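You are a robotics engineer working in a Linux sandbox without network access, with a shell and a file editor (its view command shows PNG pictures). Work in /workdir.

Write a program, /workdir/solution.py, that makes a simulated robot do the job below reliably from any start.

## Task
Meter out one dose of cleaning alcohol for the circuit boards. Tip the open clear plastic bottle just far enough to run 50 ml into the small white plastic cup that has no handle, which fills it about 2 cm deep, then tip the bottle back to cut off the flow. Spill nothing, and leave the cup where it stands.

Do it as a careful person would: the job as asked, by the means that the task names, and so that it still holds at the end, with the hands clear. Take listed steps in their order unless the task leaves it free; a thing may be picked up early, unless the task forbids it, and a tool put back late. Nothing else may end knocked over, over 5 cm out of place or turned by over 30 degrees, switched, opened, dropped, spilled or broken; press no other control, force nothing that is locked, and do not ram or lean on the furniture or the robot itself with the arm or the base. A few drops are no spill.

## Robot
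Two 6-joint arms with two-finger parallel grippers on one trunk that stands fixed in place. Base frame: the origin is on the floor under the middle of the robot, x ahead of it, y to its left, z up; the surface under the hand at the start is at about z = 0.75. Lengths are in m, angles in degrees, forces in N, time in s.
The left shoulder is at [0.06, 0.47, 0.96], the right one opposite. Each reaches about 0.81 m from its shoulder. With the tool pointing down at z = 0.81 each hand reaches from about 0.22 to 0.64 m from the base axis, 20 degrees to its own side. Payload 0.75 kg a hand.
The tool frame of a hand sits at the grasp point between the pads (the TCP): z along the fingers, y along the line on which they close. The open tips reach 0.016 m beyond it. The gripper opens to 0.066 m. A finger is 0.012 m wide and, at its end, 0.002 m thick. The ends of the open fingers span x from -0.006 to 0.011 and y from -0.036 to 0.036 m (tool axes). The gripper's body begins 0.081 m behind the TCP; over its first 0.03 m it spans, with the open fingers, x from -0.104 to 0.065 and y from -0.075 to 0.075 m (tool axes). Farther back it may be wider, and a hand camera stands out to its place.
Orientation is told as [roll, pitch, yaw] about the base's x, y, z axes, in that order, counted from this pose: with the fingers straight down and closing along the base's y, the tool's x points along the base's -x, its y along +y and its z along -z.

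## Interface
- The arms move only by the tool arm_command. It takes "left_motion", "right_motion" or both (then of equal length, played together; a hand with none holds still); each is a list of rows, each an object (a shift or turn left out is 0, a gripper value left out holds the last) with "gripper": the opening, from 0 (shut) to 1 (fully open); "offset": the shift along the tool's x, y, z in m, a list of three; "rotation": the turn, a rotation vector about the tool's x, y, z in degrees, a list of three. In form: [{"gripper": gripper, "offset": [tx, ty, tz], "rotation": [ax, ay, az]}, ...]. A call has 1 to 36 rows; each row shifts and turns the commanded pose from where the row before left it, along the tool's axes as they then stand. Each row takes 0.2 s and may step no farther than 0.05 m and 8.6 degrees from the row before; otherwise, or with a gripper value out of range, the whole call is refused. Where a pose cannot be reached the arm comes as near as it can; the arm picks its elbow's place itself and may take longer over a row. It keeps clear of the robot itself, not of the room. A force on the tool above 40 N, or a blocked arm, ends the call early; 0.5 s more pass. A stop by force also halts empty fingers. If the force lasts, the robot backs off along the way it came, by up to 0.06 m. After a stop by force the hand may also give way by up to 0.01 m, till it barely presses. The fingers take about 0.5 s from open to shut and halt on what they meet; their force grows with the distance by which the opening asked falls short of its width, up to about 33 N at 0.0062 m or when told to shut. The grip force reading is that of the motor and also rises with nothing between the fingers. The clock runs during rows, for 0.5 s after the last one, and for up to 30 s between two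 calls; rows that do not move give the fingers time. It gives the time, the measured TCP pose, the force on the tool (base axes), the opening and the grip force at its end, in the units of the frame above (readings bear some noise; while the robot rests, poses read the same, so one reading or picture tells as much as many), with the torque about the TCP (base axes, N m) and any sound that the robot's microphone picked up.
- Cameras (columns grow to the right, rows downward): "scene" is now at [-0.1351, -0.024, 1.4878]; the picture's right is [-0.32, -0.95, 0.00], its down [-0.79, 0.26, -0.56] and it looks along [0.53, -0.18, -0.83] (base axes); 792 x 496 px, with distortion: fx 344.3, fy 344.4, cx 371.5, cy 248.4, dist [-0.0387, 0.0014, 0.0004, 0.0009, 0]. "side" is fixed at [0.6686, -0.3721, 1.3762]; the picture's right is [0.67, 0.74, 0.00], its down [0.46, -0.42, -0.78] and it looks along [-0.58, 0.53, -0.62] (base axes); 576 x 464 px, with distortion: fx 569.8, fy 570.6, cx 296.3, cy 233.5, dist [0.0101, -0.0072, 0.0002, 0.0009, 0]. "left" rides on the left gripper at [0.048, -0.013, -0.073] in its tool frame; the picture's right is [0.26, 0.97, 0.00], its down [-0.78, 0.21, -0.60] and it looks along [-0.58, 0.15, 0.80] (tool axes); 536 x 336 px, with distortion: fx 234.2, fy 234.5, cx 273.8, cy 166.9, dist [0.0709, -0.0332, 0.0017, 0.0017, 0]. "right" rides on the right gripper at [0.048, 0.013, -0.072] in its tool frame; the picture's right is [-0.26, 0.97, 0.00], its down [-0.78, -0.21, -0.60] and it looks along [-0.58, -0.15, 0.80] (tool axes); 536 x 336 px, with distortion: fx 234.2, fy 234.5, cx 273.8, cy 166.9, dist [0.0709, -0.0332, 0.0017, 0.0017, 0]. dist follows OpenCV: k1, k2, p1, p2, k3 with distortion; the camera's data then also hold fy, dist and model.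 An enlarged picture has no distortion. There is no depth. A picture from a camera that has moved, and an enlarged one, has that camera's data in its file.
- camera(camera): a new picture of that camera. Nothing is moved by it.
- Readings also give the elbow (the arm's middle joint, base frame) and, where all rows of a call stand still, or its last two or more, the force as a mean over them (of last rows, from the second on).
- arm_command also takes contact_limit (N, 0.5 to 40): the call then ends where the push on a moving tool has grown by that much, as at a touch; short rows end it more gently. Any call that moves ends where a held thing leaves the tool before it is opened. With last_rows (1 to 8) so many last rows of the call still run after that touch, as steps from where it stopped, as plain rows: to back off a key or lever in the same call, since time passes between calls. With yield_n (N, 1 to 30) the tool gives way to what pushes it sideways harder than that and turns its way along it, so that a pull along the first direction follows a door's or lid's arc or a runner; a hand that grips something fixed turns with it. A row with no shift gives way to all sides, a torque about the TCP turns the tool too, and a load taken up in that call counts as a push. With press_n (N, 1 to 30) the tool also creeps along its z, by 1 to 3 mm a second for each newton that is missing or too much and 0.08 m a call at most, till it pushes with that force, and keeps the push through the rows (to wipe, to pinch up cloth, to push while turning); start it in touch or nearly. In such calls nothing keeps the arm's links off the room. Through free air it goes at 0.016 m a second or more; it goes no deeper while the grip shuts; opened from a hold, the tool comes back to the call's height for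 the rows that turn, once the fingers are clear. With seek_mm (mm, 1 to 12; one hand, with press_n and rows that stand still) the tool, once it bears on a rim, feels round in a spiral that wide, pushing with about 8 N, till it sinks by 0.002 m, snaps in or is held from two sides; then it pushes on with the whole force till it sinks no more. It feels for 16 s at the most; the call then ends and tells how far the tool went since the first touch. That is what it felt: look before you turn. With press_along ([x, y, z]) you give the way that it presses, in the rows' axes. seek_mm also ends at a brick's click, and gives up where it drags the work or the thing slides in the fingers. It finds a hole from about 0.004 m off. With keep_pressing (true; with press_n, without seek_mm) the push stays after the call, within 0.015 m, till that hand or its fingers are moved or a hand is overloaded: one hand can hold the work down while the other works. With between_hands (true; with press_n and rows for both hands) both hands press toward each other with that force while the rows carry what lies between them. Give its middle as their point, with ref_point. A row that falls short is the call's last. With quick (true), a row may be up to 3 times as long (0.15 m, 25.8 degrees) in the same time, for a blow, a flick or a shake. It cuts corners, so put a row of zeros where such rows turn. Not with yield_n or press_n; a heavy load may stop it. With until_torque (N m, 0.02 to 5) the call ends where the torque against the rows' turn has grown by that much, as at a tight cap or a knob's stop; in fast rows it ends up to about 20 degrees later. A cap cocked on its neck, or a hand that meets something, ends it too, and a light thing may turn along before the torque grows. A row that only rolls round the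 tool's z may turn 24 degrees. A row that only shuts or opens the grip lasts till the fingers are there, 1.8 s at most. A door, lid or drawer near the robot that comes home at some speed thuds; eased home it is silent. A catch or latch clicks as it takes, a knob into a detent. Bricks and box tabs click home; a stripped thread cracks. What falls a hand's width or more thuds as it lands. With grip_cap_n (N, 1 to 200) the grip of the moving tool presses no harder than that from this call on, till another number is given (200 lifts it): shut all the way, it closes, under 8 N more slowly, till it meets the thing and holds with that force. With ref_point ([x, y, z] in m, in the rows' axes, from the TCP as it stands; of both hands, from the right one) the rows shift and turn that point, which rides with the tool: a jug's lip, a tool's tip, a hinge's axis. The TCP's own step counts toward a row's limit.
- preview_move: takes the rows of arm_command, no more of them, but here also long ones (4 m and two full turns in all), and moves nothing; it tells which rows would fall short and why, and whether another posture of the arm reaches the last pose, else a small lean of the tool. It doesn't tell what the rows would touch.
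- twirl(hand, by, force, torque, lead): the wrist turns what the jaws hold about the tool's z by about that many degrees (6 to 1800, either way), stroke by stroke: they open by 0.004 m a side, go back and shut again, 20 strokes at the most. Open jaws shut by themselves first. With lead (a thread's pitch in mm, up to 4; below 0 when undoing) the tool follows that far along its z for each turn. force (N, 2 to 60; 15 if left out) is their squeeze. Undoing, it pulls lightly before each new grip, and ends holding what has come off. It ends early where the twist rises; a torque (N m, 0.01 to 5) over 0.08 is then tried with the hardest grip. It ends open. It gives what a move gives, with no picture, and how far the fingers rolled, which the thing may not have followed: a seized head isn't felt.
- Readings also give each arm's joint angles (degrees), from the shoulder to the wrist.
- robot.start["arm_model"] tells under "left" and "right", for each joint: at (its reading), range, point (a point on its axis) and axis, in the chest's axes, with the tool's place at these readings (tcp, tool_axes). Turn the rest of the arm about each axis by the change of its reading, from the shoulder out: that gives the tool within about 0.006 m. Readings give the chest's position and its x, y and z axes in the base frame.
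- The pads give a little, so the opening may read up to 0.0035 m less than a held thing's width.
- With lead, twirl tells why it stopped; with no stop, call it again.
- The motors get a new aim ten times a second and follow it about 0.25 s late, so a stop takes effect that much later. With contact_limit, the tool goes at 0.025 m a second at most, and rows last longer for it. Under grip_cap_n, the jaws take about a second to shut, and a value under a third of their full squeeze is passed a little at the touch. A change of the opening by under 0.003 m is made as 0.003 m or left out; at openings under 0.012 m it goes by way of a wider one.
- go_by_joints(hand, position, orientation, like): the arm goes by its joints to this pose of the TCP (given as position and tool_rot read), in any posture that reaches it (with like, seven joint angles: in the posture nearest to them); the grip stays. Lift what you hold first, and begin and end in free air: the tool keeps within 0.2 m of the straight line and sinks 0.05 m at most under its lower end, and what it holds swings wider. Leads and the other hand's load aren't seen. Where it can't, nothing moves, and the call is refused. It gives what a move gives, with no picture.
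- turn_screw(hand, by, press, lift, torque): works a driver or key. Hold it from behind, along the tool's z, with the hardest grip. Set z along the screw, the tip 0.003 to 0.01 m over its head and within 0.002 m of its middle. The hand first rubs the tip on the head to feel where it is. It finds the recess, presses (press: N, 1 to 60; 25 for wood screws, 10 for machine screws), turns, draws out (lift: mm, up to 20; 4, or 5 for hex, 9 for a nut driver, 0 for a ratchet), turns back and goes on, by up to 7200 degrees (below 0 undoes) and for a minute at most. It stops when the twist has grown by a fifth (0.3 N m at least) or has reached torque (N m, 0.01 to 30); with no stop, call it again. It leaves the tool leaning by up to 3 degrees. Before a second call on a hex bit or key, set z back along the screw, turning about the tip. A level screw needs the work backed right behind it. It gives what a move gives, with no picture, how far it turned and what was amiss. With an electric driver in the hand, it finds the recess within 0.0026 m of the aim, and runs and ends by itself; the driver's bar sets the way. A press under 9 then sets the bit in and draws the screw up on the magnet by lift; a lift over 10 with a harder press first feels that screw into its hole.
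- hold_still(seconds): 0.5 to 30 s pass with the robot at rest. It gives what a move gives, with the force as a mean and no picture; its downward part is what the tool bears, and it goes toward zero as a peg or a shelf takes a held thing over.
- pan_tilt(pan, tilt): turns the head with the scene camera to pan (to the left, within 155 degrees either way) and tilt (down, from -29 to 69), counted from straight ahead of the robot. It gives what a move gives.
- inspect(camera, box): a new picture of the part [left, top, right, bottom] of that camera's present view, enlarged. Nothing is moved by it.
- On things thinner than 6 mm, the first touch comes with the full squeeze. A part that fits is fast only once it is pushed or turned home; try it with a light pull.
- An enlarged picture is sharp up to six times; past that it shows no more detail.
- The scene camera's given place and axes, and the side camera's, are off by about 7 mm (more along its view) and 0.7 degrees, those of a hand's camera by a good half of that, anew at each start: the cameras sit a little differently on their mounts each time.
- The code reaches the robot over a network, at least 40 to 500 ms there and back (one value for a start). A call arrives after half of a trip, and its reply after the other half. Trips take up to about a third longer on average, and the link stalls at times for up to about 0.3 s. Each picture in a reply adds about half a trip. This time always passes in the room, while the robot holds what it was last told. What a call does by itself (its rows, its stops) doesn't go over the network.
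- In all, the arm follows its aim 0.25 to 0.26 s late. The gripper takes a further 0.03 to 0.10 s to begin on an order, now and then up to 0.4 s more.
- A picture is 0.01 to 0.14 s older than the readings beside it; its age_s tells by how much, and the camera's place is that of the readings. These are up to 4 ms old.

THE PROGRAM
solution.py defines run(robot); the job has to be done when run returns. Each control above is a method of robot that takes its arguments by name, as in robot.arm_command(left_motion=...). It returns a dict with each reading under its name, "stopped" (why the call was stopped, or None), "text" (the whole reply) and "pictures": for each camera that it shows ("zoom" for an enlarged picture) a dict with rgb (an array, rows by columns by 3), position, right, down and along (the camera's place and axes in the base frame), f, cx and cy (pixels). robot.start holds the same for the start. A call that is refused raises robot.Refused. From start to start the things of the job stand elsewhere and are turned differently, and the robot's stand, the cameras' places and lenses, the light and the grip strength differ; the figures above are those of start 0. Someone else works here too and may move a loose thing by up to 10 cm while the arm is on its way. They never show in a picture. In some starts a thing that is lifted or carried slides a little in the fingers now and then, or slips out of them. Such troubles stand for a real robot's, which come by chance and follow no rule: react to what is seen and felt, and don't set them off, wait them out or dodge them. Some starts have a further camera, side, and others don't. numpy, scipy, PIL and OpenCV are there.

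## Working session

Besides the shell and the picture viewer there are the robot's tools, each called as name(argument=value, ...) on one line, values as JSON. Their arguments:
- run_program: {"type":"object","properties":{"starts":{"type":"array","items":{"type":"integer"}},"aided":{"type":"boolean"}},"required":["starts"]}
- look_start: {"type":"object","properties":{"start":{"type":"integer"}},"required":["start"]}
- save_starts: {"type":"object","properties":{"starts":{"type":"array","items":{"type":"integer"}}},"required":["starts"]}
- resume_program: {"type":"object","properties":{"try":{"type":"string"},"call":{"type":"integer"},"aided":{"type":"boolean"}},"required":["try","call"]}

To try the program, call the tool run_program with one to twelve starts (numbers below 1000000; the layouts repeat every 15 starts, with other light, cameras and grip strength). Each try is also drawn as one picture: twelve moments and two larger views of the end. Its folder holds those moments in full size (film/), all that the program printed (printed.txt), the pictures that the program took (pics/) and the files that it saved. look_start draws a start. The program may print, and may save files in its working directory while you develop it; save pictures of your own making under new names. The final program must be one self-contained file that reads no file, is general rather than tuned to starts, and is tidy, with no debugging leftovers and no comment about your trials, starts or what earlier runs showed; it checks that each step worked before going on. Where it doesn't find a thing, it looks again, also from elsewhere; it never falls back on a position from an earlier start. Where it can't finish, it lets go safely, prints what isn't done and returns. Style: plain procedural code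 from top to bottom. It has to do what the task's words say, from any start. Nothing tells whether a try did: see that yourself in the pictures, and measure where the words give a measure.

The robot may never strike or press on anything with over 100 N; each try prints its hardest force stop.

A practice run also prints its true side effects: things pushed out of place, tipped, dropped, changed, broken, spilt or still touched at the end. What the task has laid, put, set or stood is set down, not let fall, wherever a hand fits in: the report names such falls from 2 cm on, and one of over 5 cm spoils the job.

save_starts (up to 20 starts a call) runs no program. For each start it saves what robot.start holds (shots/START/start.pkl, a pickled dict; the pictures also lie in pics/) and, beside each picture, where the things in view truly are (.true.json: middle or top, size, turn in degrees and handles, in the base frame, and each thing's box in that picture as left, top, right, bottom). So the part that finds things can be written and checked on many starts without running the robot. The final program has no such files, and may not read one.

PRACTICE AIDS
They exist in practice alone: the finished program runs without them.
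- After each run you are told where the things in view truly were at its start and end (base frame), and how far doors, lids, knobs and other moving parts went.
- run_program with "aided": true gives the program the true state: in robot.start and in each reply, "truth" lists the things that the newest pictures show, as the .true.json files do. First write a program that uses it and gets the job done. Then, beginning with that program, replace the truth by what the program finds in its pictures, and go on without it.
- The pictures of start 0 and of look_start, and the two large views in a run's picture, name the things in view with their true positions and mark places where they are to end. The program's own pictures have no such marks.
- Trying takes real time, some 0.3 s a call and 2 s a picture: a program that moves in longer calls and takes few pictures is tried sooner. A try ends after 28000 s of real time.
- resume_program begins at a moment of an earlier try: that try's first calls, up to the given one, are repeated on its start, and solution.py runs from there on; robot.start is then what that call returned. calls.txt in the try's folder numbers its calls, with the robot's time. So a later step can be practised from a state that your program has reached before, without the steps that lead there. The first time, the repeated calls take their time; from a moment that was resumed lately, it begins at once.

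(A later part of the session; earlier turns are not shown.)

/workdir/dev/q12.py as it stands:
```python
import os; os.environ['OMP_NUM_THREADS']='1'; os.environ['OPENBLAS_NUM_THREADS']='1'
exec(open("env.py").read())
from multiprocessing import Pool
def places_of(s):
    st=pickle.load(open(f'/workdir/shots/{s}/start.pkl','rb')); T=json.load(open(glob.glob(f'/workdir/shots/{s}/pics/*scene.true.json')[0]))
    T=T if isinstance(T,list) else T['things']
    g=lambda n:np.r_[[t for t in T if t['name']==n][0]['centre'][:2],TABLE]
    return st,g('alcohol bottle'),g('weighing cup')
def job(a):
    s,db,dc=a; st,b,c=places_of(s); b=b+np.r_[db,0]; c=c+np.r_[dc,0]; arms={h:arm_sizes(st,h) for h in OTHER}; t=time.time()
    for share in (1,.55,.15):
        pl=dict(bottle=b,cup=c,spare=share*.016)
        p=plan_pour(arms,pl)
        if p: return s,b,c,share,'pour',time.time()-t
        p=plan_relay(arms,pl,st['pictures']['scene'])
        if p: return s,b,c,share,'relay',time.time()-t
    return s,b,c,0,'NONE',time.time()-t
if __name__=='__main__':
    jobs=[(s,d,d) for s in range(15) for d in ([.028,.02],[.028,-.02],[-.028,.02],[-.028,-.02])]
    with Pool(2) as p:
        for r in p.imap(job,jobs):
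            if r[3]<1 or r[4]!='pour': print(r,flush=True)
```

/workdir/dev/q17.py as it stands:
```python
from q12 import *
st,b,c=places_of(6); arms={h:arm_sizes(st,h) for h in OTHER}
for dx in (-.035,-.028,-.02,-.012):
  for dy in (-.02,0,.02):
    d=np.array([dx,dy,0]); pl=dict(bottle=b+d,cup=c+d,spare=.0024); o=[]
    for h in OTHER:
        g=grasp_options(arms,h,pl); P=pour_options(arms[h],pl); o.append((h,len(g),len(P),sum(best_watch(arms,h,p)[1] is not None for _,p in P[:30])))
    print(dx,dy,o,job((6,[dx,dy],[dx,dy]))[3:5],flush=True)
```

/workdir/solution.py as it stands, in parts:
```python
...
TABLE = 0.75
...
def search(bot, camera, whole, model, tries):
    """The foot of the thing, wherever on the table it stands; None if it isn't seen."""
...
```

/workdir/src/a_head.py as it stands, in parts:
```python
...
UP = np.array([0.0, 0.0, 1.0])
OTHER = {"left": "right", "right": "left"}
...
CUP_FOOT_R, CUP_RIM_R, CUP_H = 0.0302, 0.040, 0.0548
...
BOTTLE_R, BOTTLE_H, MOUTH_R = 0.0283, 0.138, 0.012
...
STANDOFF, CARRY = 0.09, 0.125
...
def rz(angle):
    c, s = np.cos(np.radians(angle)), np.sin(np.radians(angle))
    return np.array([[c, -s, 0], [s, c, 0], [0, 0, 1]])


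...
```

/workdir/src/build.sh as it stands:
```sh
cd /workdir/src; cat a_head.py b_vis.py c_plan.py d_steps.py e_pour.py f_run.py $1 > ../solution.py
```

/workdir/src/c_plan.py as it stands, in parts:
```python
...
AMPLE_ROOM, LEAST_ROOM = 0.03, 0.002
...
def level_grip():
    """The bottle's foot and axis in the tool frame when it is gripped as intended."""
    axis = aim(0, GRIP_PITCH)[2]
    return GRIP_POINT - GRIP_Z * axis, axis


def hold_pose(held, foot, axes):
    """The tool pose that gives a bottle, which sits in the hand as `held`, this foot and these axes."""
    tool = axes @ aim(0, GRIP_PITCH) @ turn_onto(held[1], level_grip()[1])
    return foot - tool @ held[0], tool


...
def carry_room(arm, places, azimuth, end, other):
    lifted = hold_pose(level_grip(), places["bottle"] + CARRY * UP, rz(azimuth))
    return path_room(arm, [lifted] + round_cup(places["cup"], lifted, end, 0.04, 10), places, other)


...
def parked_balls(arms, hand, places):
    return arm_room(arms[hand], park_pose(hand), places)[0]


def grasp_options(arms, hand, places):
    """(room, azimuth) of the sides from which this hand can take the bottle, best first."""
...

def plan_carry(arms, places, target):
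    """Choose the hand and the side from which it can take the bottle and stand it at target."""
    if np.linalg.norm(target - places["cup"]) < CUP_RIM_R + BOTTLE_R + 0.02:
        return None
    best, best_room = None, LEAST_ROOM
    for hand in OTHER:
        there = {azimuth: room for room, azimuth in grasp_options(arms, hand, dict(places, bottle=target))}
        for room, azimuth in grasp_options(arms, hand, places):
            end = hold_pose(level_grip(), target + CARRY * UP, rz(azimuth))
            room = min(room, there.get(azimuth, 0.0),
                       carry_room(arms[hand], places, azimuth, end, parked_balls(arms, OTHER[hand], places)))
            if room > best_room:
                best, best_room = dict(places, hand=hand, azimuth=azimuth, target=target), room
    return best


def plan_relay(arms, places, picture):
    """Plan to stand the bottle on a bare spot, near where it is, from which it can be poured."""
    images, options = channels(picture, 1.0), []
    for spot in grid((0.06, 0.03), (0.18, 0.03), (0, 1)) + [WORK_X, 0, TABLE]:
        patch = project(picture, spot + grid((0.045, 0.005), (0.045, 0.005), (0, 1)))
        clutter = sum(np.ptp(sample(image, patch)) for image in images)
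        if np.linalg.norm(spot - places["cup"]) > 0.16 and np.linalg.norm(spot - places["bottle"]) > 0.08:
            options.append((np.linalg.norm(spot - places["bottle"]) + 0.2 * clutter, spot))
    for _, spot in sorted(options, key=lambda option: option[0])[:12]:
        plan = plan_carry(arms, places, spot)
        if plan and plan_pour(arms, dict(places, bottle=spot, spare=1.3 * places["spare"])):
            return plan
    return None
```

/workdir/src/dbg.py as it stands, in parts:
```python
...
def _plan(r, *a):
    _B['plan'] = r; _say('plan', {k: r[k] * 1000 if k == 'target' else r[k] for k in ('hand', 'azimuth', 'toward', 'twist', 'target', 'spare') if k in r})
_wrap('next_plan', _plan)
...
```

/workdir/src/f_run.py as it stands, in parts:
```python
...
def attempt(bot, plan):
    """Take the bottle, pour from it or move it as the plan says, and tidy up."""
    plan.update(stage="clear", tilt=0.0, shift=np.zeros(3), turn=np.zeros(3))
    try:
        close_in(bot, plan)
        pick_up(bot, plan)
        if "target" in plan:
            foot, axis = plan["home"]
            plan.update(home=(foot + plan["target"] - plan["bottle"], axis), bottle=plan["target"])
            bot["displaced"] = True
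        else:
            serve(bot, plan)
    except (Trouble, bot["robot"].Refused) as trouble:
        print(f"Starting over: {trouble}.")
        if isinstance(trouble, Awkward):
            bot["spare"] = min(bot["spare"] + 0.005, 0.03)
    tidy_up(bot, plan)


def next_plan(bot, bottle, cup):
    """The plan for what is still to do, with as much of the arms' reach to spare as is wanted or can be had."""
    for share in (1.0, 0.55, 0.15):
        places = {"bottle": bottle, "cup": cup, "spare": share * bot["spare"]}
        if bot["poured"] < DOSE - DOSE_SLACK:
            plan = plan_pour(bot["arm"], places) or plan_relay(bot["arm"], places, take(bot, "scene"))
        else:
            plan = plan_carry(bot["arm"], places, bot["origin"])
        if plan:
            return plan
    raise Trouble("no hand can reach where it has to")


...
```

```bash
cd /workdir/src; cp -r /workdir/src /tmp/src_bak_$(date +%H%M); python - <<'E'
s=open('c_plan.py').read()
old=s[s.index('def plan_carry('):s.index('def plan_relay(')]
new='''def plan_carry(arms, places, target):
    """Choose the hand and the side from which it can take the bottle and stand it at target, and how it turns it."""
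    if np.linalg.norm(target - places["cup"]) < CUP_RIM_R + BOTTLE_R + 0.02:
        return None
    best, best_room = None, LEAST_ROOM
    for hand in OTHER:
        parked = parked_balls(arms, OTHER[hand], places)
        there = {azimuth % 360: room for room, azimuth in grasp_options(arms, hand, dict(places, bottle=target))}
        for grasp_room, azimuth in grasp_options(arms, hand, places):
            turns = [turn for turn in range(-places["most turn"], places["most turn"] + 1, 10)
                     if (azimuth + turn) % 360 in there]
            if turns:
                last = azimuth + min(turns, key=abs)
                end = hold_pose(level_grip(), target + CARRY * UP, rz(last))
                room = min(grasp_room, there[last % 360], carry_room(arms[hand], places, azimuth, end, parked))
                if room > best_room:
                    best, best_room = dict(places, hand=hand, azimuth=azimuth, target=(target, last)), room
    return best


'''
open('c_plan.py','w').write(s.replace(old,new))
s=open('f_run.py').read()
s=s.replace('''            foot, axis = plan["home"]
            plan.update(home=(foot + plan["target"] - plan["bottle"], axis), bottle=plan["target"])
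''','''            (foot, axis), (target, azimuth) = plan["home"], plan["target"]
            plan.update(home=(foot + target - plan["bottle"], axis), bottle=target, azimuth=azimuth)
''')
s=s.replace('''    for share in (1.0, 0.55, 0.15):
        places = {"bottle": bottle, "cup": cup, "spare": share * bot["spare"]}
''','''    for share, most_turn in ((1.0, 0), (0.55, 0), (0.55, 80), (0.15, 0), (0.15, 80)):
        places = {"bottle": bottle, "cup": cup, "spare": share * bot["spare"], "most turn": most_turn}
''')
open('f_run.py','w').write(s)
s=open('dbg.py').read()
s=s.replace("{k: r[k] * 1000 if k == 'target' else r[k] for k","{k: (r[k][0] * 1000, r[k][1]) if k == 'target' else r[k] for k")
open('dbg.py','w').write(s)
s=open('../dev/q12.py').read()
s=s.replace("for share in (1,.55,.15):","for share,mt in ((1.0, 0), (0.55, 0), (0.55, 80), (0.15, 0), (0.15, 80)):").replace("spare=share*.016)","spare=share*.016); pl['most turn']=mt").replace("return s,b,c,share,'relay',time.time()-t","return s,b,c,share,('relay',p['hand'],p['azimuth'],p['target']),time.time()-t")
open('../dev/q12.py','w').write(s)
E
cd ../dev; time timeout 550 python q17.py; cat ../src/z_move.py
```

```text
-0.035 -0.02 [('left', 0, 22, 21), ('right', 2, 3, 3)] (1.0, 'pour')
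-0.035 0 [('left', 0, 21, 20), ('right', 2, 2, 2)] (0.55, 'pour')
-0.035 0.02 [('left', 0, 22, 21), ('right', 2, 0, 0)] (0.55, ('relay', 'right', 170, (array([ 0.3 , -0.12,  0.75]), 130)))
-0.028 -0.02 [('left', 0, 22, 21), ('right', 4, 3, 3)] (1.0, 'pour')
-0.028 0 [('left', 0, 21, 20), ('right', 4, 2, 2)] (0.55, 'pour')
-0.028 0.02 [('left', 0, 21, 19), ('right', 4, 0, 0)] (0.55, ('relay', 'right', 160, (array([ 0.3 , -0.12,  0.75]), 130)))
-0.02 -0.02 [('left', 0, 23, 22), ('right', 6, 3, 3)] (1.0, 'pour')
-0.02 0 [('left', 0, 22, 21), ('right', 6, 2, 2)] (0.55, 'pour')
-0.02 0.02 [('left', 0, 21, 18), ('right', 5, 0, 0)] (0.55, ('relay', 'right', 150, (array([ 0.3 , -0.12,  0.75]), 130)))
-0.012 -0.02 [('left', 0, 23, 22), ('right', 8, 3, 3)] (1.0, 'pour')
-0.012 0 [('left', 0, 21, 20), ('right', 7, 3, 3)] (1.0, ('relay', 'right', 120, (array([ 0.33, -0.15,  0.75]), 120)))
-0.012 0.02 [('left', 1, 21, 18), ('right', 7, 1, 1)] (1.0, 'pour')

# TEST: the first look is out of date, as if a thing had been moved after it
_ft, _cp = find_things, check_places
_M = {'n': 0}
def find_things(bot):
    b, c = _ft(bot); _M['n'] += 1
    if _M['n'] > 1: return b, c
    rng = np.random.default_rng(int(bot['robot'].start['pictures']['scene']['rgb'].sum()))
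    which = rng.integers(2); _M['skip'] = rng.random() < 0.75
    while True:
        d = rz(rng.uniform(0, 360))[:, 0] * rng.uniform(0.03, 0.1)
        nb, nc = (b + d, c) if which else (b, c + d)
        if np.linalg.norm(nb - nc) > 0.13 and all(0.26 < p[0] < 0.5 and abs(p[1]) < 0.27 for p in [nb if which else nc]): break
    print('STALE', 'bottle' if which else 'cup', d * 1000, 'scene check skipped' if _M['skip'] else '')
    return nb, nc
def check_places(bot, plan, names):
    if _M['n'] > 1 or not _M['skip'] or len(names) == 1: _cp(bot, plan, names)
real	0m43.605s
user	0m43.407s
sys	0m0.108s
```

```bash
cd /workdir/src; cat > y_off.py <<'E'


# TEST: the head camera is far off
_OFF = {'d': np.zeros(3), 'n': 0}
_tk, _en, _ft = take, enlarge, find_things
def take(bot, camera):
    p = _tk(bot, camera)
    return dict(p, position=p['position'] + _OFF['d']) if camera == 'scene' else p
def enlarge(bot, camera, *a):
    p = _en(bot, camera, *a)
    return dict(p, position=p['position'] + _OFF['d']) if camera == 'scene' else p
def find_things(bot):
    b, c = _ft(bot); _OFF['n'] += 1
    if _OFF['n'] == 1:
        _OFF['d'] = np.array([0.241 - 0.026, -0.202 + 0.021, TABLE]) - b
        b, c = _ft(bot)
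    return b, c
E
sh build.sh "dbg.py y_off.py"; python -c "import ast;ast.parse(open('/workdir/solution.py').read())"; tail -5 ../solution.py
```

```text
    b, c = _ft(bot); _OFF['n'] += 1
    if _OFF['n'] == 1:
        _OFF['d'] = np.array([0.241 - 0.026, -0.202 + 0.021, TABLE]) - b
        b, c = _ft(bot)
    return b, c
```

run_program(starts=[6,21])

```text
start 6: the program ran to its end; ended at 249 s after 241 calls; force stops 0; side effects: none; picture: runs/037_start6/film.png
truly, at the start (base frame, m): alcohol bottle middle [0.241, -0.202, 0.819], turned 147.0 degrees; weighing cup middle [0.283, 0.118, 0.778], turned -143.0 degrees; lid middle [0.35, -0.3, 0.758], turned -90.0 degrees; rechargeable cell middle [0.517, 0.073, 0.761], turned -106.0 degrees; rechargeable cell middle [0.524, 0.097, 0.761], turned -100.0 degrees; rechargeable cell middle [0.525, 0.127, 0.761], turned -104.0 degrees; cell tray middle [0.526, 0.112, 0.755], turned -101.0 degrees; rechargeable cell middle [0.537, 0.15, 0.761], turned -97.0 degrees; test button middle [0.527, -0.039, 0.769], slid to -0.0 (shut 0.0, open 0.003); cell charger middle [0.525, -0.135, 0.764], turned -95.0 degrees; cell tester middle [0.532, -0.018, 0.764], turned -81.0 degrees; charger switch middle [0.56, -0.172, 0.774], turned to -0.0 degrees (shut 0.0, open 40.0); steel dish middle [0.532, -0.27, 0.766], turned -90.0 degrees; pliers middle [0.5, 0.275, 0.758], turned -76.0 degrees
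truly, at the end (base frame, m): alcohol bottle middle [0.243, -0.204, 0.819], turned 147.0 degrees; weighing cup middle [0.283, 0.118, 0.778], turned -143.0 degrees; wide clear box lid middle [0.325, 0.631, 0.928], turned -89.0 degrees; lid middle [0.35, -0.3, 0.758], turned -90.0 degrees; keypad double zero key middle [0.494, 0.402, 0.77], slid to -0.0 (shut 0.0, open 0.003); keypad dot key middle [0.494, 0.421, 0.77], slid to -0.0 (shut 0.0, open 0.003); circuit board middle [0.505, -0.395, 0.762], turned -86.0 degrees; keypad zero key middle [0.493, 0.45, 0.77], slid to -0.0 (shut 0.0, open 0.003); keypad ok key middle [0.513, 0.403, 0.77], slid to -0.0 (shut 0.0, open 0.003); keypad three key middle [0.513, 0.422, 0.77], slid to -0.0 (shut 0.0, open 0.003); pliers middle [0.5, 0.275, 0.758], turned -76.0 degrees; wide clear box middle [0.324, 0.631, 0.85], turned -89.0 degrees; keypad two key middle [0.513, 0.441, 0.77], slid to -0.0 (shut 0.0, open 0.003); forward arrow key middle [0.493, 0.483, 0.77], slid to -0.0 (shut 0.0, open 0.003); keypad one key middle [0.512, 0.46, 0.77], slid to -0.0 (shut 0.0, open 0.003); keypad equals key middle [0.532, 0.403, 0.77], slid to -0.0 (shut 0.0, open 0.003)
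truly, parts that move: test button slides from 0 (shut) to 3 (open) mm: -0 at the start, -0 to -0 on the way, -0 at the end; charger switch turns from 0 (shut) to 40 (open) degrees: -0 at the start, -0 to -0 on the way, -0 at the end; keypad double zero key slides from 0 (shut) to 3 (open) mm: -0 at the start, -0 to -0 on the way, -0 at the end; keypad dot key slides from 0 (shut) to 3 (open) mm: -0 at the start, -0 to -0 on the way, -0 at the end; keypad zero key slides from 0 (shut) to 3 (open) mm: -0 at the start, -0 to -0 on the way, -0 at the end; keypad ok key slides from 0 (shut) to 3 (open) mm: -0 at the start, -0 to -0 on the way, -0 at the end; keypad three key slides from 0 (shut) to 3 (open) mm: -0 at the start, -0 to -0 on the way, -0 at the end; keypad two key slides from 0 (shut) to 3 (open) mm: -0 at the start, -0 to -0 on the way, -0 at the end
Done: the cup holds about 49 ml, and the bottle stands in its place.

start 21: the program ran to its end; ended at 269 s after 256 calls; force stops 0; side effects: none; picture: runs/037_start21/film.png
truly, at the start (base frame, m): alcohol bottle middle [0.241, -0.202, 0.819], turned 147.0 degrees; weighing cup middle [0.283, 0.118, 0.778], turned -143.0 degrees; lid middle [0.35, -0.3, 0.758], turned -90.0 degrees; rechargeable cell middle [0.517, 0.073, 0.761], turned -106.0 degrees; rechargeable cell middle [0.524, 0.097, 0.761], turned -100.0 degrees; rechargeable cell middle [0.525, 0.127, 0.761], turned -104.0 degrees; cell tray middle [0.526, 0.112, 0.755], turned -101.0 degrees; steel dish middle [0.532, -0.27, 0.766], turned -90.0 degrees; rechargeable cell middle [0.537, 0.15, 0.761], turned -97.0 degrees; charger switch middle [0.56, -0.172, 0.774], turned to -0.0 degrees (shut 0.0, open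 40.0); test button middle [0.527, -0.039, 0.769], slid to -0.0 (shut 0.0, open 0.003); cell tester middle [0.532, -0.018, 0.764], turned -81.0 degrees; cell charger middle [0.525, -0.135, 0.764], turned -95.0 degrees; circuit board middle [0.505, -0.395, 0.762], turned -86.0 degrees; pliers middle [0.5, 0.275, 0.758], turned -76.0 degrees; mug middle [0.61, 0.25, 0.797], turned -50.0 degrees
truly, at the end (base frame, m): alcohol bottle middle [0.247, -0.203, 0.819], turned 156.0 degrees; weighing cup middle [0.283, 0.118, 0.778], turned -143.0 degrees; wide clear box lid middle [0.325, 0.631, 0.928], turned -89.0 degrees; lid middle [0.35, -0.3, 0.758], turned -90.0 degrees; keypad double zero key middle [0.494, 0.402, 0.77], slid to -0.0 (shut 0.0, open 0.003); keypad dot key middle [0.494, 0.421, 0.77], slid to -0.0 (shut 0.0, open 0.003); circuit board middle [0.505, -0.395, 0.762], turned -86.0 degrees; keypad zero key middle [0.493, 0.45, 0.77], slid to -0.0 (shut 0.0, open 0.003); keypad ok key middle [0.513, 0.403, 0.77], slid to -0.0 (shut 0.0, open 0.003); pliers middle [0.5, 0.275, 0.758], turned -76.0 degrees; keypad three key middle [0.513, 0.422, 0.77], slid to -0.0 (shut 0.0, open 0.003); wide clear box middle [0.324, 0.631, 0.85], turned -89.0 degrees; keypad two key middle [0.513, 0.441, 0.77], slid to -0.0 (shut 0.0, open 0.003); forward arrow key middle [0.493, 0.483, 0.77], slid to -0.0 (shut 0.0, open 0.003); keypad one key middle [0.512, 0.46, 0.77], slid to -0.0 (shut 0.0, open 0.003); keypad equals key middle [0.532, 0.403, 0.77], slid to -0.0 (shut 0.0, open 0.003)
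truly, parts that move: charger switch turns from 0 (shut) to 40 (open) degrees: -0 at the start, -0 to -0 on the way, -0 at the end; test button slides from 0 (shut) to 3 (open) mm: -0 at the start, -0 to -0 on the way, -0 at the end; keypad double zero key slides from 0 (shut) to 3 (open) mm: -0 at the start, -0 to -0 on the way, -0 at the end; keypad dot key slides from 0 (shut) to 3 (open) mm: -0 at the start, -0 to -0 on the way, -0 at the end; keypad zero key slides from 0 (shut) to 3 (open) mm: -0 at the start, -0 to -0 on the way, -0 at the end; keypad ok key slides from 0 (shut) to 3 (open) mm: -0 at the start, -0 to -0 on the way, -0 at the end; keypad three key slides from 0 (shut) to 3 (open) mm: -0 at the start, -0 to -0 on the way, -0 at the end; keypad two key slides from 0 (shut) to 3 (open) mm: -0 at the start, -0 to -0 on the way, -0 at the end
Done: the cup holds about 48 ml, and the bottle stands in its place.
```

```bash
cd /workdir/runs; for d in 037_start6 037_start21; do echo $d; grep -E "plan|found|put|TEXT|let_go" $d/log.txt | cut -c1-220; done
```

```text
037_start6
 10.4 found [ 238.9 -215.6  750. ] [283.3 104.1 750. ]
 13.3 found [ 215.1 -181.2  750. ] [259.3 138.7 750. ]
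 13.3 plan {'hand': 'right', 'azimuth': 160, 'target': (array([ 300., -120.,  750.]), 130), 'spare': 0.0088}
 56.3 put [-0.2  2.9 -6.6] [0.8 2.5 3.3]
 66.8 found [ 300.2 -118.   750. ] [259.4 138.6 750. ]
 66.8 plan {'hand': 'left', 'azimuth': -90, 'toward': -90, 'twist': 30, 'spare': 0.032}
188.9 put [ 1.6 -2.6 -0.3] [-0.8 -1.4  5.5]
198.6 found [ 300.3 -120.5  750. ] [259.4 138.7 750. ]
198.6 plan {'hand': 'right', 'azimuth': 110, 'target': (array([ 215.1, -181.2,  750. ]), 150), 'spare': 0.0088}
235.9 put [-1.1  3.  -2.1] [0.4 1.4 2.6]
246.8 found [ 217.1 -183.7  750. ] [259.4 138.7 750. ]
037_start21
  9.1 found [ 235.  -204.9  750. ] [277.7 111.1 750. ]
 12.2 found [ 215. -181.  750.] [257.8 135.  750. ]
 12.2 plan {'hand': 'right', 'azimuth': 160, 'target': (array([ 300., -120.,  750.]), 130), 'spare': 0.0088}
 57.9 put [ 2.7  1.3 -2.6] [-0.2  1.4  4. ]
 68.5 found [ 297.4 -115.2  750. ] [257.8 135.  750. ]
 68.5 plan {'hand': 'left', 'azimuth': -90, 'toward': -90, 'twist': 30, 'spare': 0.032}
207.3 put [-2.1 -3.5  1.2] [-1.  -2.  11.1]
216.7 found [ 295.8 -119.   750. ] [257.7 135.  750. ]
216.7 plan {'hand': 'right', 'azimuth': 110, 'target': (array([ 215., -181.,  750.]), 150), 'spare': 0.0088}
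256.1 put [ 2.6  3.  -3.3] [ 1.2 -0.   3.2]
267.1 found [ 221.1 -182.2  750. ] [257.8 135.  750. ]
```

View /workdir/runs/037_start21/film.png

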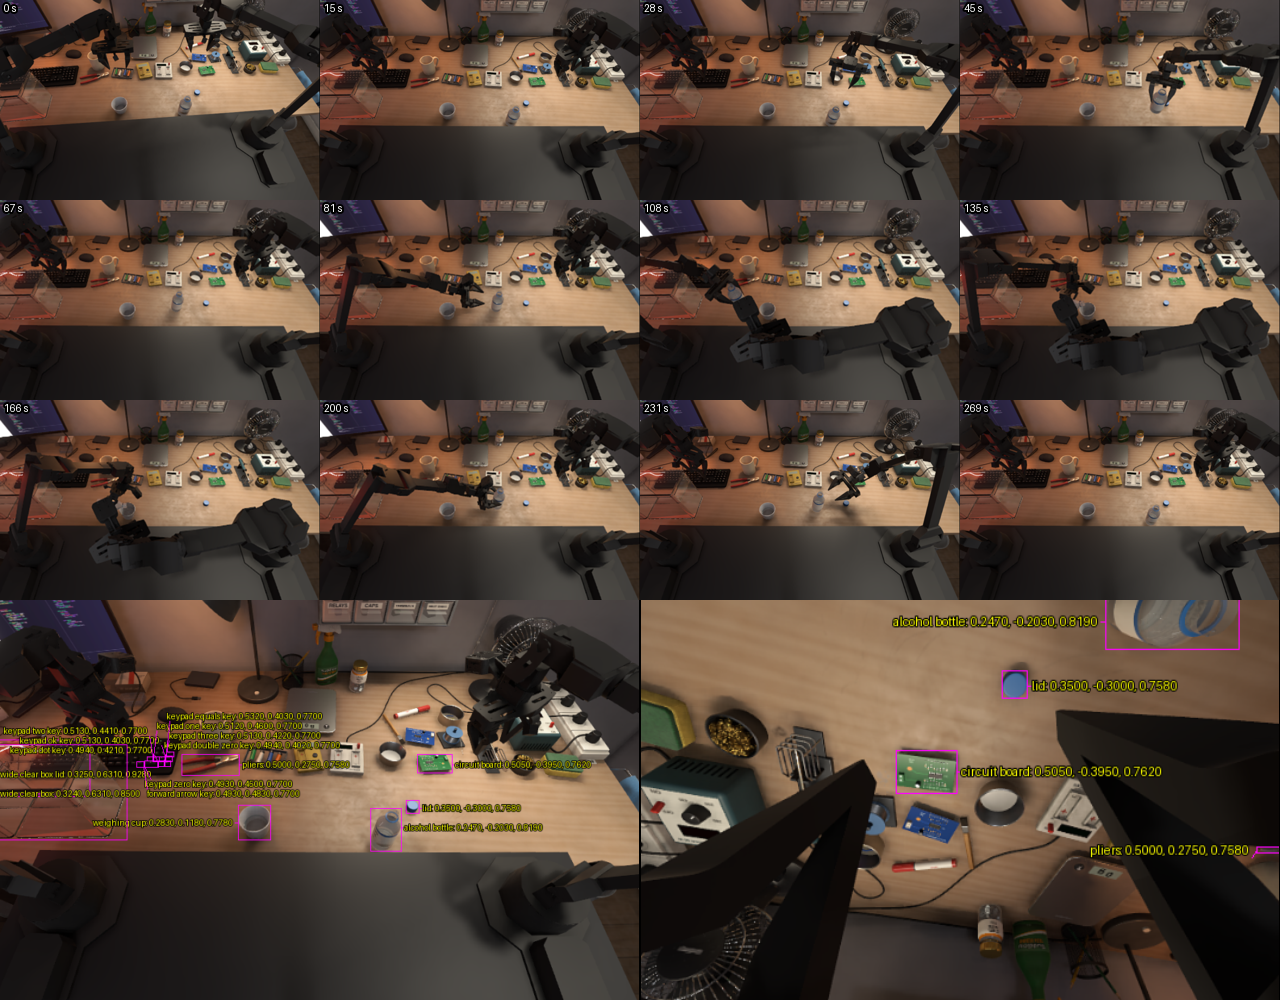

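```bash
cd /workdir/src; sh build.sh; cp ../solution.py final_copy.txt; md5sum ../solution.py; cd ..; python - <<'E'
import ast,re
src=open('solution.py').read(); t=ast.parse(src)
print('lines',src.count('\n'),'max len',max(map(len,src.splitlines())))
names=[]
for n in t.body:
    if isinstance(n,(ast.FunctionDef,ast.ClassDef)): names.append(n.name)
    elif isinstance(n,ast.Assign):
        for x in n.targets: names+= [e.id for e in ast.walk(x) if isinstance(e,ast.Name)]
    elif isinstance(n,(ast.Import,ast.ImportFrom)): names+=[a.asname or a.name for a in n.names]
loads={n.id for n in ast.walk(t) if isinstance(n,ast.Name) and isinstance(n.ctx,ast.Load)}
print('unused top',[n for n in names if n not in loads])
for f in ast.walk(t):
    if isinstance(f,ast.FunctionDef):
        st={n.id for n in ast.walk(f) if isinstance(n,ast.Name) and isinstance(n.ctx,ast.Store)}|{a.arg for a in f.args.args}
        ld={n.id for n in ast.walk(f) if isinstance(n,ast.Name) and isinstance(n.ctx,ast.Load)}
        u=st-ld-{'_'}
        if u: print(f.name,u)
print([l for l in src.splitlines() if re.search(r'open\(|pickle|DEBUG|TEST|truth|start \d|trial',l)])
E
cd dev; (timeout 560 python q12.py | cut -c1-200)
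```

```text
7b75ff21318936f01c4f0f0bcdb935e1  ../solution.py
lines 1224 max len 118
unused top ['run']
[]
(6, array([ 0.213, -0.182,  0.75 ]), array([0.255, 0.138, 0.75 ]), 0.55, ('relay', 'right', 160, (array([ 0.3 , -0.12,  0.75]), 130)), 6.203709363937378)
(7, array([ 0.515, -0.12 ,  0.75 ]), array([0.488, 0.134, 0.75 ]), 1.0, ('relay', 'right', 20, (array([ 0.42, -0.03,  0.75]), 20)), 0.9712553024291992)
(10, array([ 0.498, -0.129,  0.75 ]), array([0.515, 0.204, 0.75 ]), 1.0, ('relay', 'right', 110, (array([ 0.42, -0.06,  0.75]), 110)), 0.9815568923950195)
(10, array([ 0.498, -0.169,  0.75 ]), array([0.515, 0.164, 0.75 ]), 1.0, ('relay', 'right', 110, (array([ 0.36, -0.18,  0.75]), 110)), 0.9560880661010742)
(10, array([ 0.442, -0.169,  0.75 ]), array([0.459, 0.164, 0.75 ]), 1.0, ('relay', 'right', 110, (array([ 0.36, -0.18,  0.75]), 110)), 1.163954734802246)
```

run_program(starts=[81006,81007,81010,81011,81000,81001,81002,81003,81004,81005,81008,81009])

```text
start 81006: the program ran to its end; ended at 51 s after 44 calls; force stops 0; side effects: none; picture: runs/038_start81006/film.png
truly, at the start (base frame, m): alcohol bottle middle [0.241, -0.202, 0.819], turned 147.0 degrees; weighing cup middle [0.283, 0.118, 0.778], turned -143.0 degrees; rechargeable cell middle [0.517, 0.073, 0.761], turned -106.0 degrees; rechargeable cell middle [0.524, 0.097, 0.761], turned -100.0 degrees; rechargeable cell middle [0.525, 0.127, 0.761], turned -104.0 degrees; lid middle [0.35, -0.3, 0.758], turned -90.0 degrees; cell tray middle [0.526, 0.112, 0.755], turned -101.0 degrees; test button middle [0.527, -0.039, 0.769], slid to -0.0 (shut 0.0, open 0.003); rechargeable cell middle [0.537, 0.15, 0.761], turned -97.0 degrees; cell tester middle [0.532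, -0.018, 0.764], turned -81.0 degrees; cell charger middle [0.525, -0.135, 0.764], turned -95.0 degrees; pliers middle [0.5, 0.275, 0.758], turned -76.0 degrees; charger switch middle [0.56, -0.172, 0.774], turned to -0.0 degrees (shut 0.0, open 40.0); steel dish middle [0.532, -0.27, 0.766], turned -90.0 degrees; mug middle [0.61, 0.25, 0.797], turned -50.0 degrees; circuit board middle [0.505, -0.395, 0.762], turned -86.0 degrees
truly, at the end (base frame, m): alcohol bottle middle [0.241, -0.202, 0.819], turned 147.0 degrees; weighing cup middle [0.283, 0.118, 0.778], turned -143.0 degrees; wide clear box lid middle [0.325, 0.631, 0.928], turned -89.0 degrees; lid middle [0.35, -0.3, 0.758], turned -90.0 degrees; wide clear box middle [0.324, 0.631, 0.85], turned -89.0 degrees; circuit board middle [0.505, -0.395, 0.762], turned -86.0 degrees; keypad dot key middle [0.494, 0.421, 0.77], slid to -0.0 (shut 0.0, open 0.003); keypad double zero key middle [0.494, 0.402, 0.77], slid to -0.0 (shut 0.0, open 0.003); keypad zero key middle [0.493, 0.45, 0.77], slid to -0.0 (shut 0.0, open 0.003); steel dish middle [0.532, -0.27, 0.766], turned -90.0 degrees; forward arrow key middle [0.493, 0.483, 0.77], slid to -0.0 (shut 0.0, open 0.003); long light string middle [0.36, 0.779, 0.964]; down arrow key middle [0.493, 0.502, 0.77], slid to -0.0 (shut 0.0, open 0.003); keypad three key middle [0.513, 0.422, 0.77], slid to -0.0 (shut 0.0, open 0.003); keypad ok key middle [0.513, 0.403, 0.77], slid to -0.0 (shut 0.0, open 0.003); keypad two key middle [0.513, 0.441, 0.77], slid to -0.0 (shut 0.0, open 0.003)
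truly, parts that move: test button slides from 0 (shut) to 3 (open) mm: -0 at the start, -0 to -0 on the way, -0 at the end; charger switch turns from 0 (shut) to 40 (open) degrees: -0 at the start, -0 to -0 on the way, -0 at the end; keypad double zero key slides from 0 (shut) to 3 (open) mm: -0 at the start, -0 to -0 on the way, -0 at the end; keypad dot key slides from 0 (shut) to 3 (open) mm: -0 at the start, -0 to -0 on the way, -0 at the end; keypad zero key slides from 0 (shut) to 3 (open) mm: -0 at the start, -0 to -0 on the way, -0 at the end; keypad ok key slides from 0 (shut) to 3 (open) mm: -0 at the start, -0 to -0 on the way, -0 at the end; keypad three key slides from 0 (shut) to 3 (open) mm: -0 at the start, -0 to -0 on the way, -0 at the end; keypad two key slides from 0 (shut) to 3 (open) mm: -0 at the start, -0 to -0 on the way, -0 at the end
Starting over: the fingers could not be lined up with the bottle.
While tidying up: the left hand did not get where it was sent.
While tidying up: the left hand did not get where it was sent.
While tidying up: the left hand did not get where it was sent.
While tidying up: the left hand did not get where it was sent.
While tidying up: the left hand did not get where it was sent.
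Not finished: the hands could not be brought clear. The cup holds about 0 of 50 ml.

start 81007: the program ran to its end; ended at 331 s after 252 calls; force stops 0; side effects: none; picture: runs/038_start81007/film.png
truly, at the start (base frame, m): alcohol bottle middle [0.487, -0.14, 0.819], turned 160.0 degrees; weighing cup middle [0.46, 0.114, 0.778], turned 61.0 degrees; lid middle [0.45, -0.25, 0.758], turned -90.0 degrees; tester bay spring contact middle [0.592, 0.044, 0.772], slid to -0.0 (shut 0.0, open 0.002); rechargeable cell middle [0.617, 0.123, 0.761], turned -106.0 degrees; rechargeable cell middle [0.624, 0.147, 0.761], turned -100.0 degrees; rechargeable cell middle [0.625, 0.176, 0.761], turned -104.0 degrees; cell tray middle [0.626, 0.161, 0.755], turned -101.0 degrees; test button middle [0.627, 0.011, 0.769], slid to -0.0 (shut 0.0, open 0.003); rechargeable cell middle [0.637, 0.199, 0.761], turned -97.0 degrees; cell tester middle [0.632, 0.032, 0.764], turned -81.0 degrees; cell charger middle [0.625, -0.085, 0.764], turned -95.0 degrees; steel dish middle [0.632, -0.22, 0.766], turned -90.0 degrees; pliers middle [0.6, 0.325, 0.758], turned -76.0 degrees; charger switch middle [0.66, -0.122, 0.774], turned to -0.0 degrees (shut 0.0, open 40.0); circuit board middle [0.605, -0.345, 0.762], turned -86.0 degrees
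truly, at the end (base frame, m): alcohol bottle middle [0.489, -0.143, 0.819], turned 165.0 degrees; weighing cup middle [0.46, 0.114, 0.778], turned 61.0 degrees; lid middle [0.45, -0.25, 0.758], turned -90.0 degrees; wide clear box lid middle [0.425, 0.681, 0.928], turned -89.0 degrees; pliers middle [0.6, 0.325, 0.758], turned -76.0 degrees; wide clear box middle [0.425, 0.681, 0.85], turned -89.0 degrees; keypad double zero key middle [0.594, 0.452, 0.77], slid to -0.0 (shut 0.0, open 0.003); circuit board middle [0.605, -0.345, 0.762], turned -86.0 degrees; keypad dot key middle [0.594, 0.471, 0.77], slid to -0.0 (shut 0.0, open 0.003); keypad zero key middle [0.594, 0.5, 0.77], slid to -0.0 (shut 0.0, open 0.003); keypad ok key middle [0.613, 0.453, 0.77], slid to -0.0 (shut 0.0, open 0.003); keypad three key middle [0.613, 0.472, 0.77], slid to -0.0 (shut 0.0, open 0.003); keypad two key middle [0.613, 0.491, 0.77], slid to -0.0 (shut 0.0, open 0.003); forward arrow key middle [0.593, 0.533, 0.77], slid to -0.0 (shut 0.0, open 0.003); keypad equals key middle [0.632, 0.453, 0.77], slid to -0.0 (shut 0.0, open 0.003)
truly, parts that move: tester bay spring contact slides from 0 (shut) to 2 (open) mm: -0 at the start, -0 to -0 on the way, -0 at the end; test button slides from 0 (shut) to 3 (open) mm: -0 at the start, -0 to -0 on the way, -0 at the end; charger switch turns from 0 (shut) to 40 (open) degrees: -0 at the start, -0 to -0 on the way, -0 at the end; keypad double zero key slides from 0 (shut) to 3 (open) mm: -0 at the start, -0 to -0 on the way, -0 at the end; keypad dot key slides from 0 (shut) to 3 (open) mm: -0 at the start, -0 to -0 on the way, -0 at the end; keypad zero key slides from 0 (shut) to 3 (open) mm: -0 at the start, -0 to -0 on the way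, -0 at the end; keypad ok key slides from 0 (shut) to 3 (open) mm: -0 at the start, -0 to -0 on the way, -0 at the end; keypad three key slides from 0 (shut) to 3 (open) mm: -0 at the start, -0 to -0 on the way, -0 at the end
Starting over: the left arm was stopped (stopped in row 10 (left hand): the held thing left the tool; the commanded pose is now the measured one).
Done: the cup holds about 48 ml, and the bottle stands in its place.

start 81010: the program ran to its end; ended at 133 s after 157 calls; force stops 0; side effects: none; picture: runs/038_start81010/film.png
truly, at the start (base frame, m): alcohol bottle middle [0.47, -0.149, 0.819], turned -143.0 degrees; weighing cup middle [0.487, 0.184, 0.778], turned -46.0 degrees; lid middle [0.45, -0.25, 0.758], turned -90.0 degrees
truly, at the end (base frame, m): alcohol bottle middle [0.471, -0.151, 0.819], turned -144.0 degrees; weighing cup middle [0.487, 0.184, 0.778], turned -46.0 degrees; lid middle [0.45, -0.25, 0.758], turned -90.0 degrees; wide clear box lid middle [0.425, 0.681, 0.928], turned -89.0 degrees; pliers middle [0.6, 0.325, 0.758], turned -76.0 degrees; keypad double zero key middle [0.594, 0.452, 0.77], slid to -0.0 (shut 0.0, open 0.003); wide clear box middle [0.425, 0.681, 0.85], turned -89.0 degrees; circuit board middle [0.605, -0.345, 0.762], turned -86.0 degrees; keypad dot key middle [0.594, 0.471, 0.77], slid to -0.0 (shut 0.0, open 0.003); keypad zero key middle [0.594, 0.5, 0.77], slid to -0.0 (shut 0.0, open 0.003); keypad ok key middle [0.613, 0.453, 0.77], slid to -0.0 (shut 0.0, open 0.003); keypad three key middle [0.613, 0.472, 0.77], slid to -0.0 (shut 0.0, open 0.003); keypad two key middle [0.613, 0.491, 0.77], slid to -0.0 (shut 0.0, open 0.003); forward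 arrow key middle [0.593, 0.533, 0.77], slid to -0.0 (shut 0.0, open 0.003); keypad equals key middle [0.632, 0.453, 0.77], slid to -0.0 (shut 0.0, open 0.003)
truly, parts that move: keypad double zero key slides from 0 (shut) to 3 (open) mm: -0 at the start, -0 to -0 on the way, -0 at the end; keypad dot key slides from 0 (shut) to 3 (open) mm: -0 at the start, -0 to -0 on the way, -0 at the end; keypad zero key slides from 0 (shut) to 3 (open) mm: -0 at the start, -0 to -0 on the way, -0 at the end; keypad ok key slides from 0 (shut) to 3 (open) mm: -0 at the start, -0 to -0 on the way, -0 at the end; keypad three key slides from 0 (shut) to 3 (open) mm: -0 at the start, -0 to -0 on the way, -0 at the end; keypad two key slides from 0 (shut) to 3 (open) mm: -0 at the start, -0 to -0 on the way, -0 at the end; forward arrow key slides from 0 (shut) to 3 (open) mm: -0 at the start, -0 to -0 on the way, -0 at the end; keypad equals key slides from 0 (shut) to 3 (open) mm: -0 at the start, -0 to -0 on the way, -0 at the end
Done: the cup holds about 52 ml, and the bottle stands in its place.

start 81011: the program ran to its end; ended at 134 s after 167 calls; force stops 0; side effects: none; picture: runs/038_start81011/film.png
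truly, at the start (base frame, m): alcohol bottle middle [0.451, -0.111, 0.819], turned -171.0 degrees; weighing cup middle [0.408, 0.027, 0.778], turned 112.0 degrees; lid middle [0.4, -0.25, 0.758], turned -90.0 degrees; rechargeable cell middle [0.567, 0.123, 0.761], turned -106.0 degrees; rechargeable cell middle [0.574, 0.147, 0.761], turned -100.0 degrees; test button middle [0.577, 0.011, 0.769], slid to -0.0 (shut 0.0, open 0.003); rechargeable cell middle [0.575, 0.176, 0.761], turned -104.0 degrees; cell tester middle [0.582, 0.032, 0.764], turned -81.0 degrees; cell tray middle [0.576, 0.161, 0.755], turned -101.0 degrees; second charger bay spring contact middle [0.535, -0.108, 0.772], slid to -0.0 (shut 0.0, open 0.002); rechargeable cell middle [0.587, 0.199, 0.761], turned -97.0 degrees; steel dish middle [0.582, -0.22, 0.766], turned -90.0 degrees; cell charger middle [0.575, -0.085, 0.764], turned -95.0 degrees; circuit board middle [0.555, -0.345, 0.762], turned -86.0 degrees; charger switch middle [0.61, -0.122, 0.774], turned to -0.0 degrees (shut 0.0, open 40.0); pliers middle [0.55, 0.325, 0.758], turned -76.0 degrees
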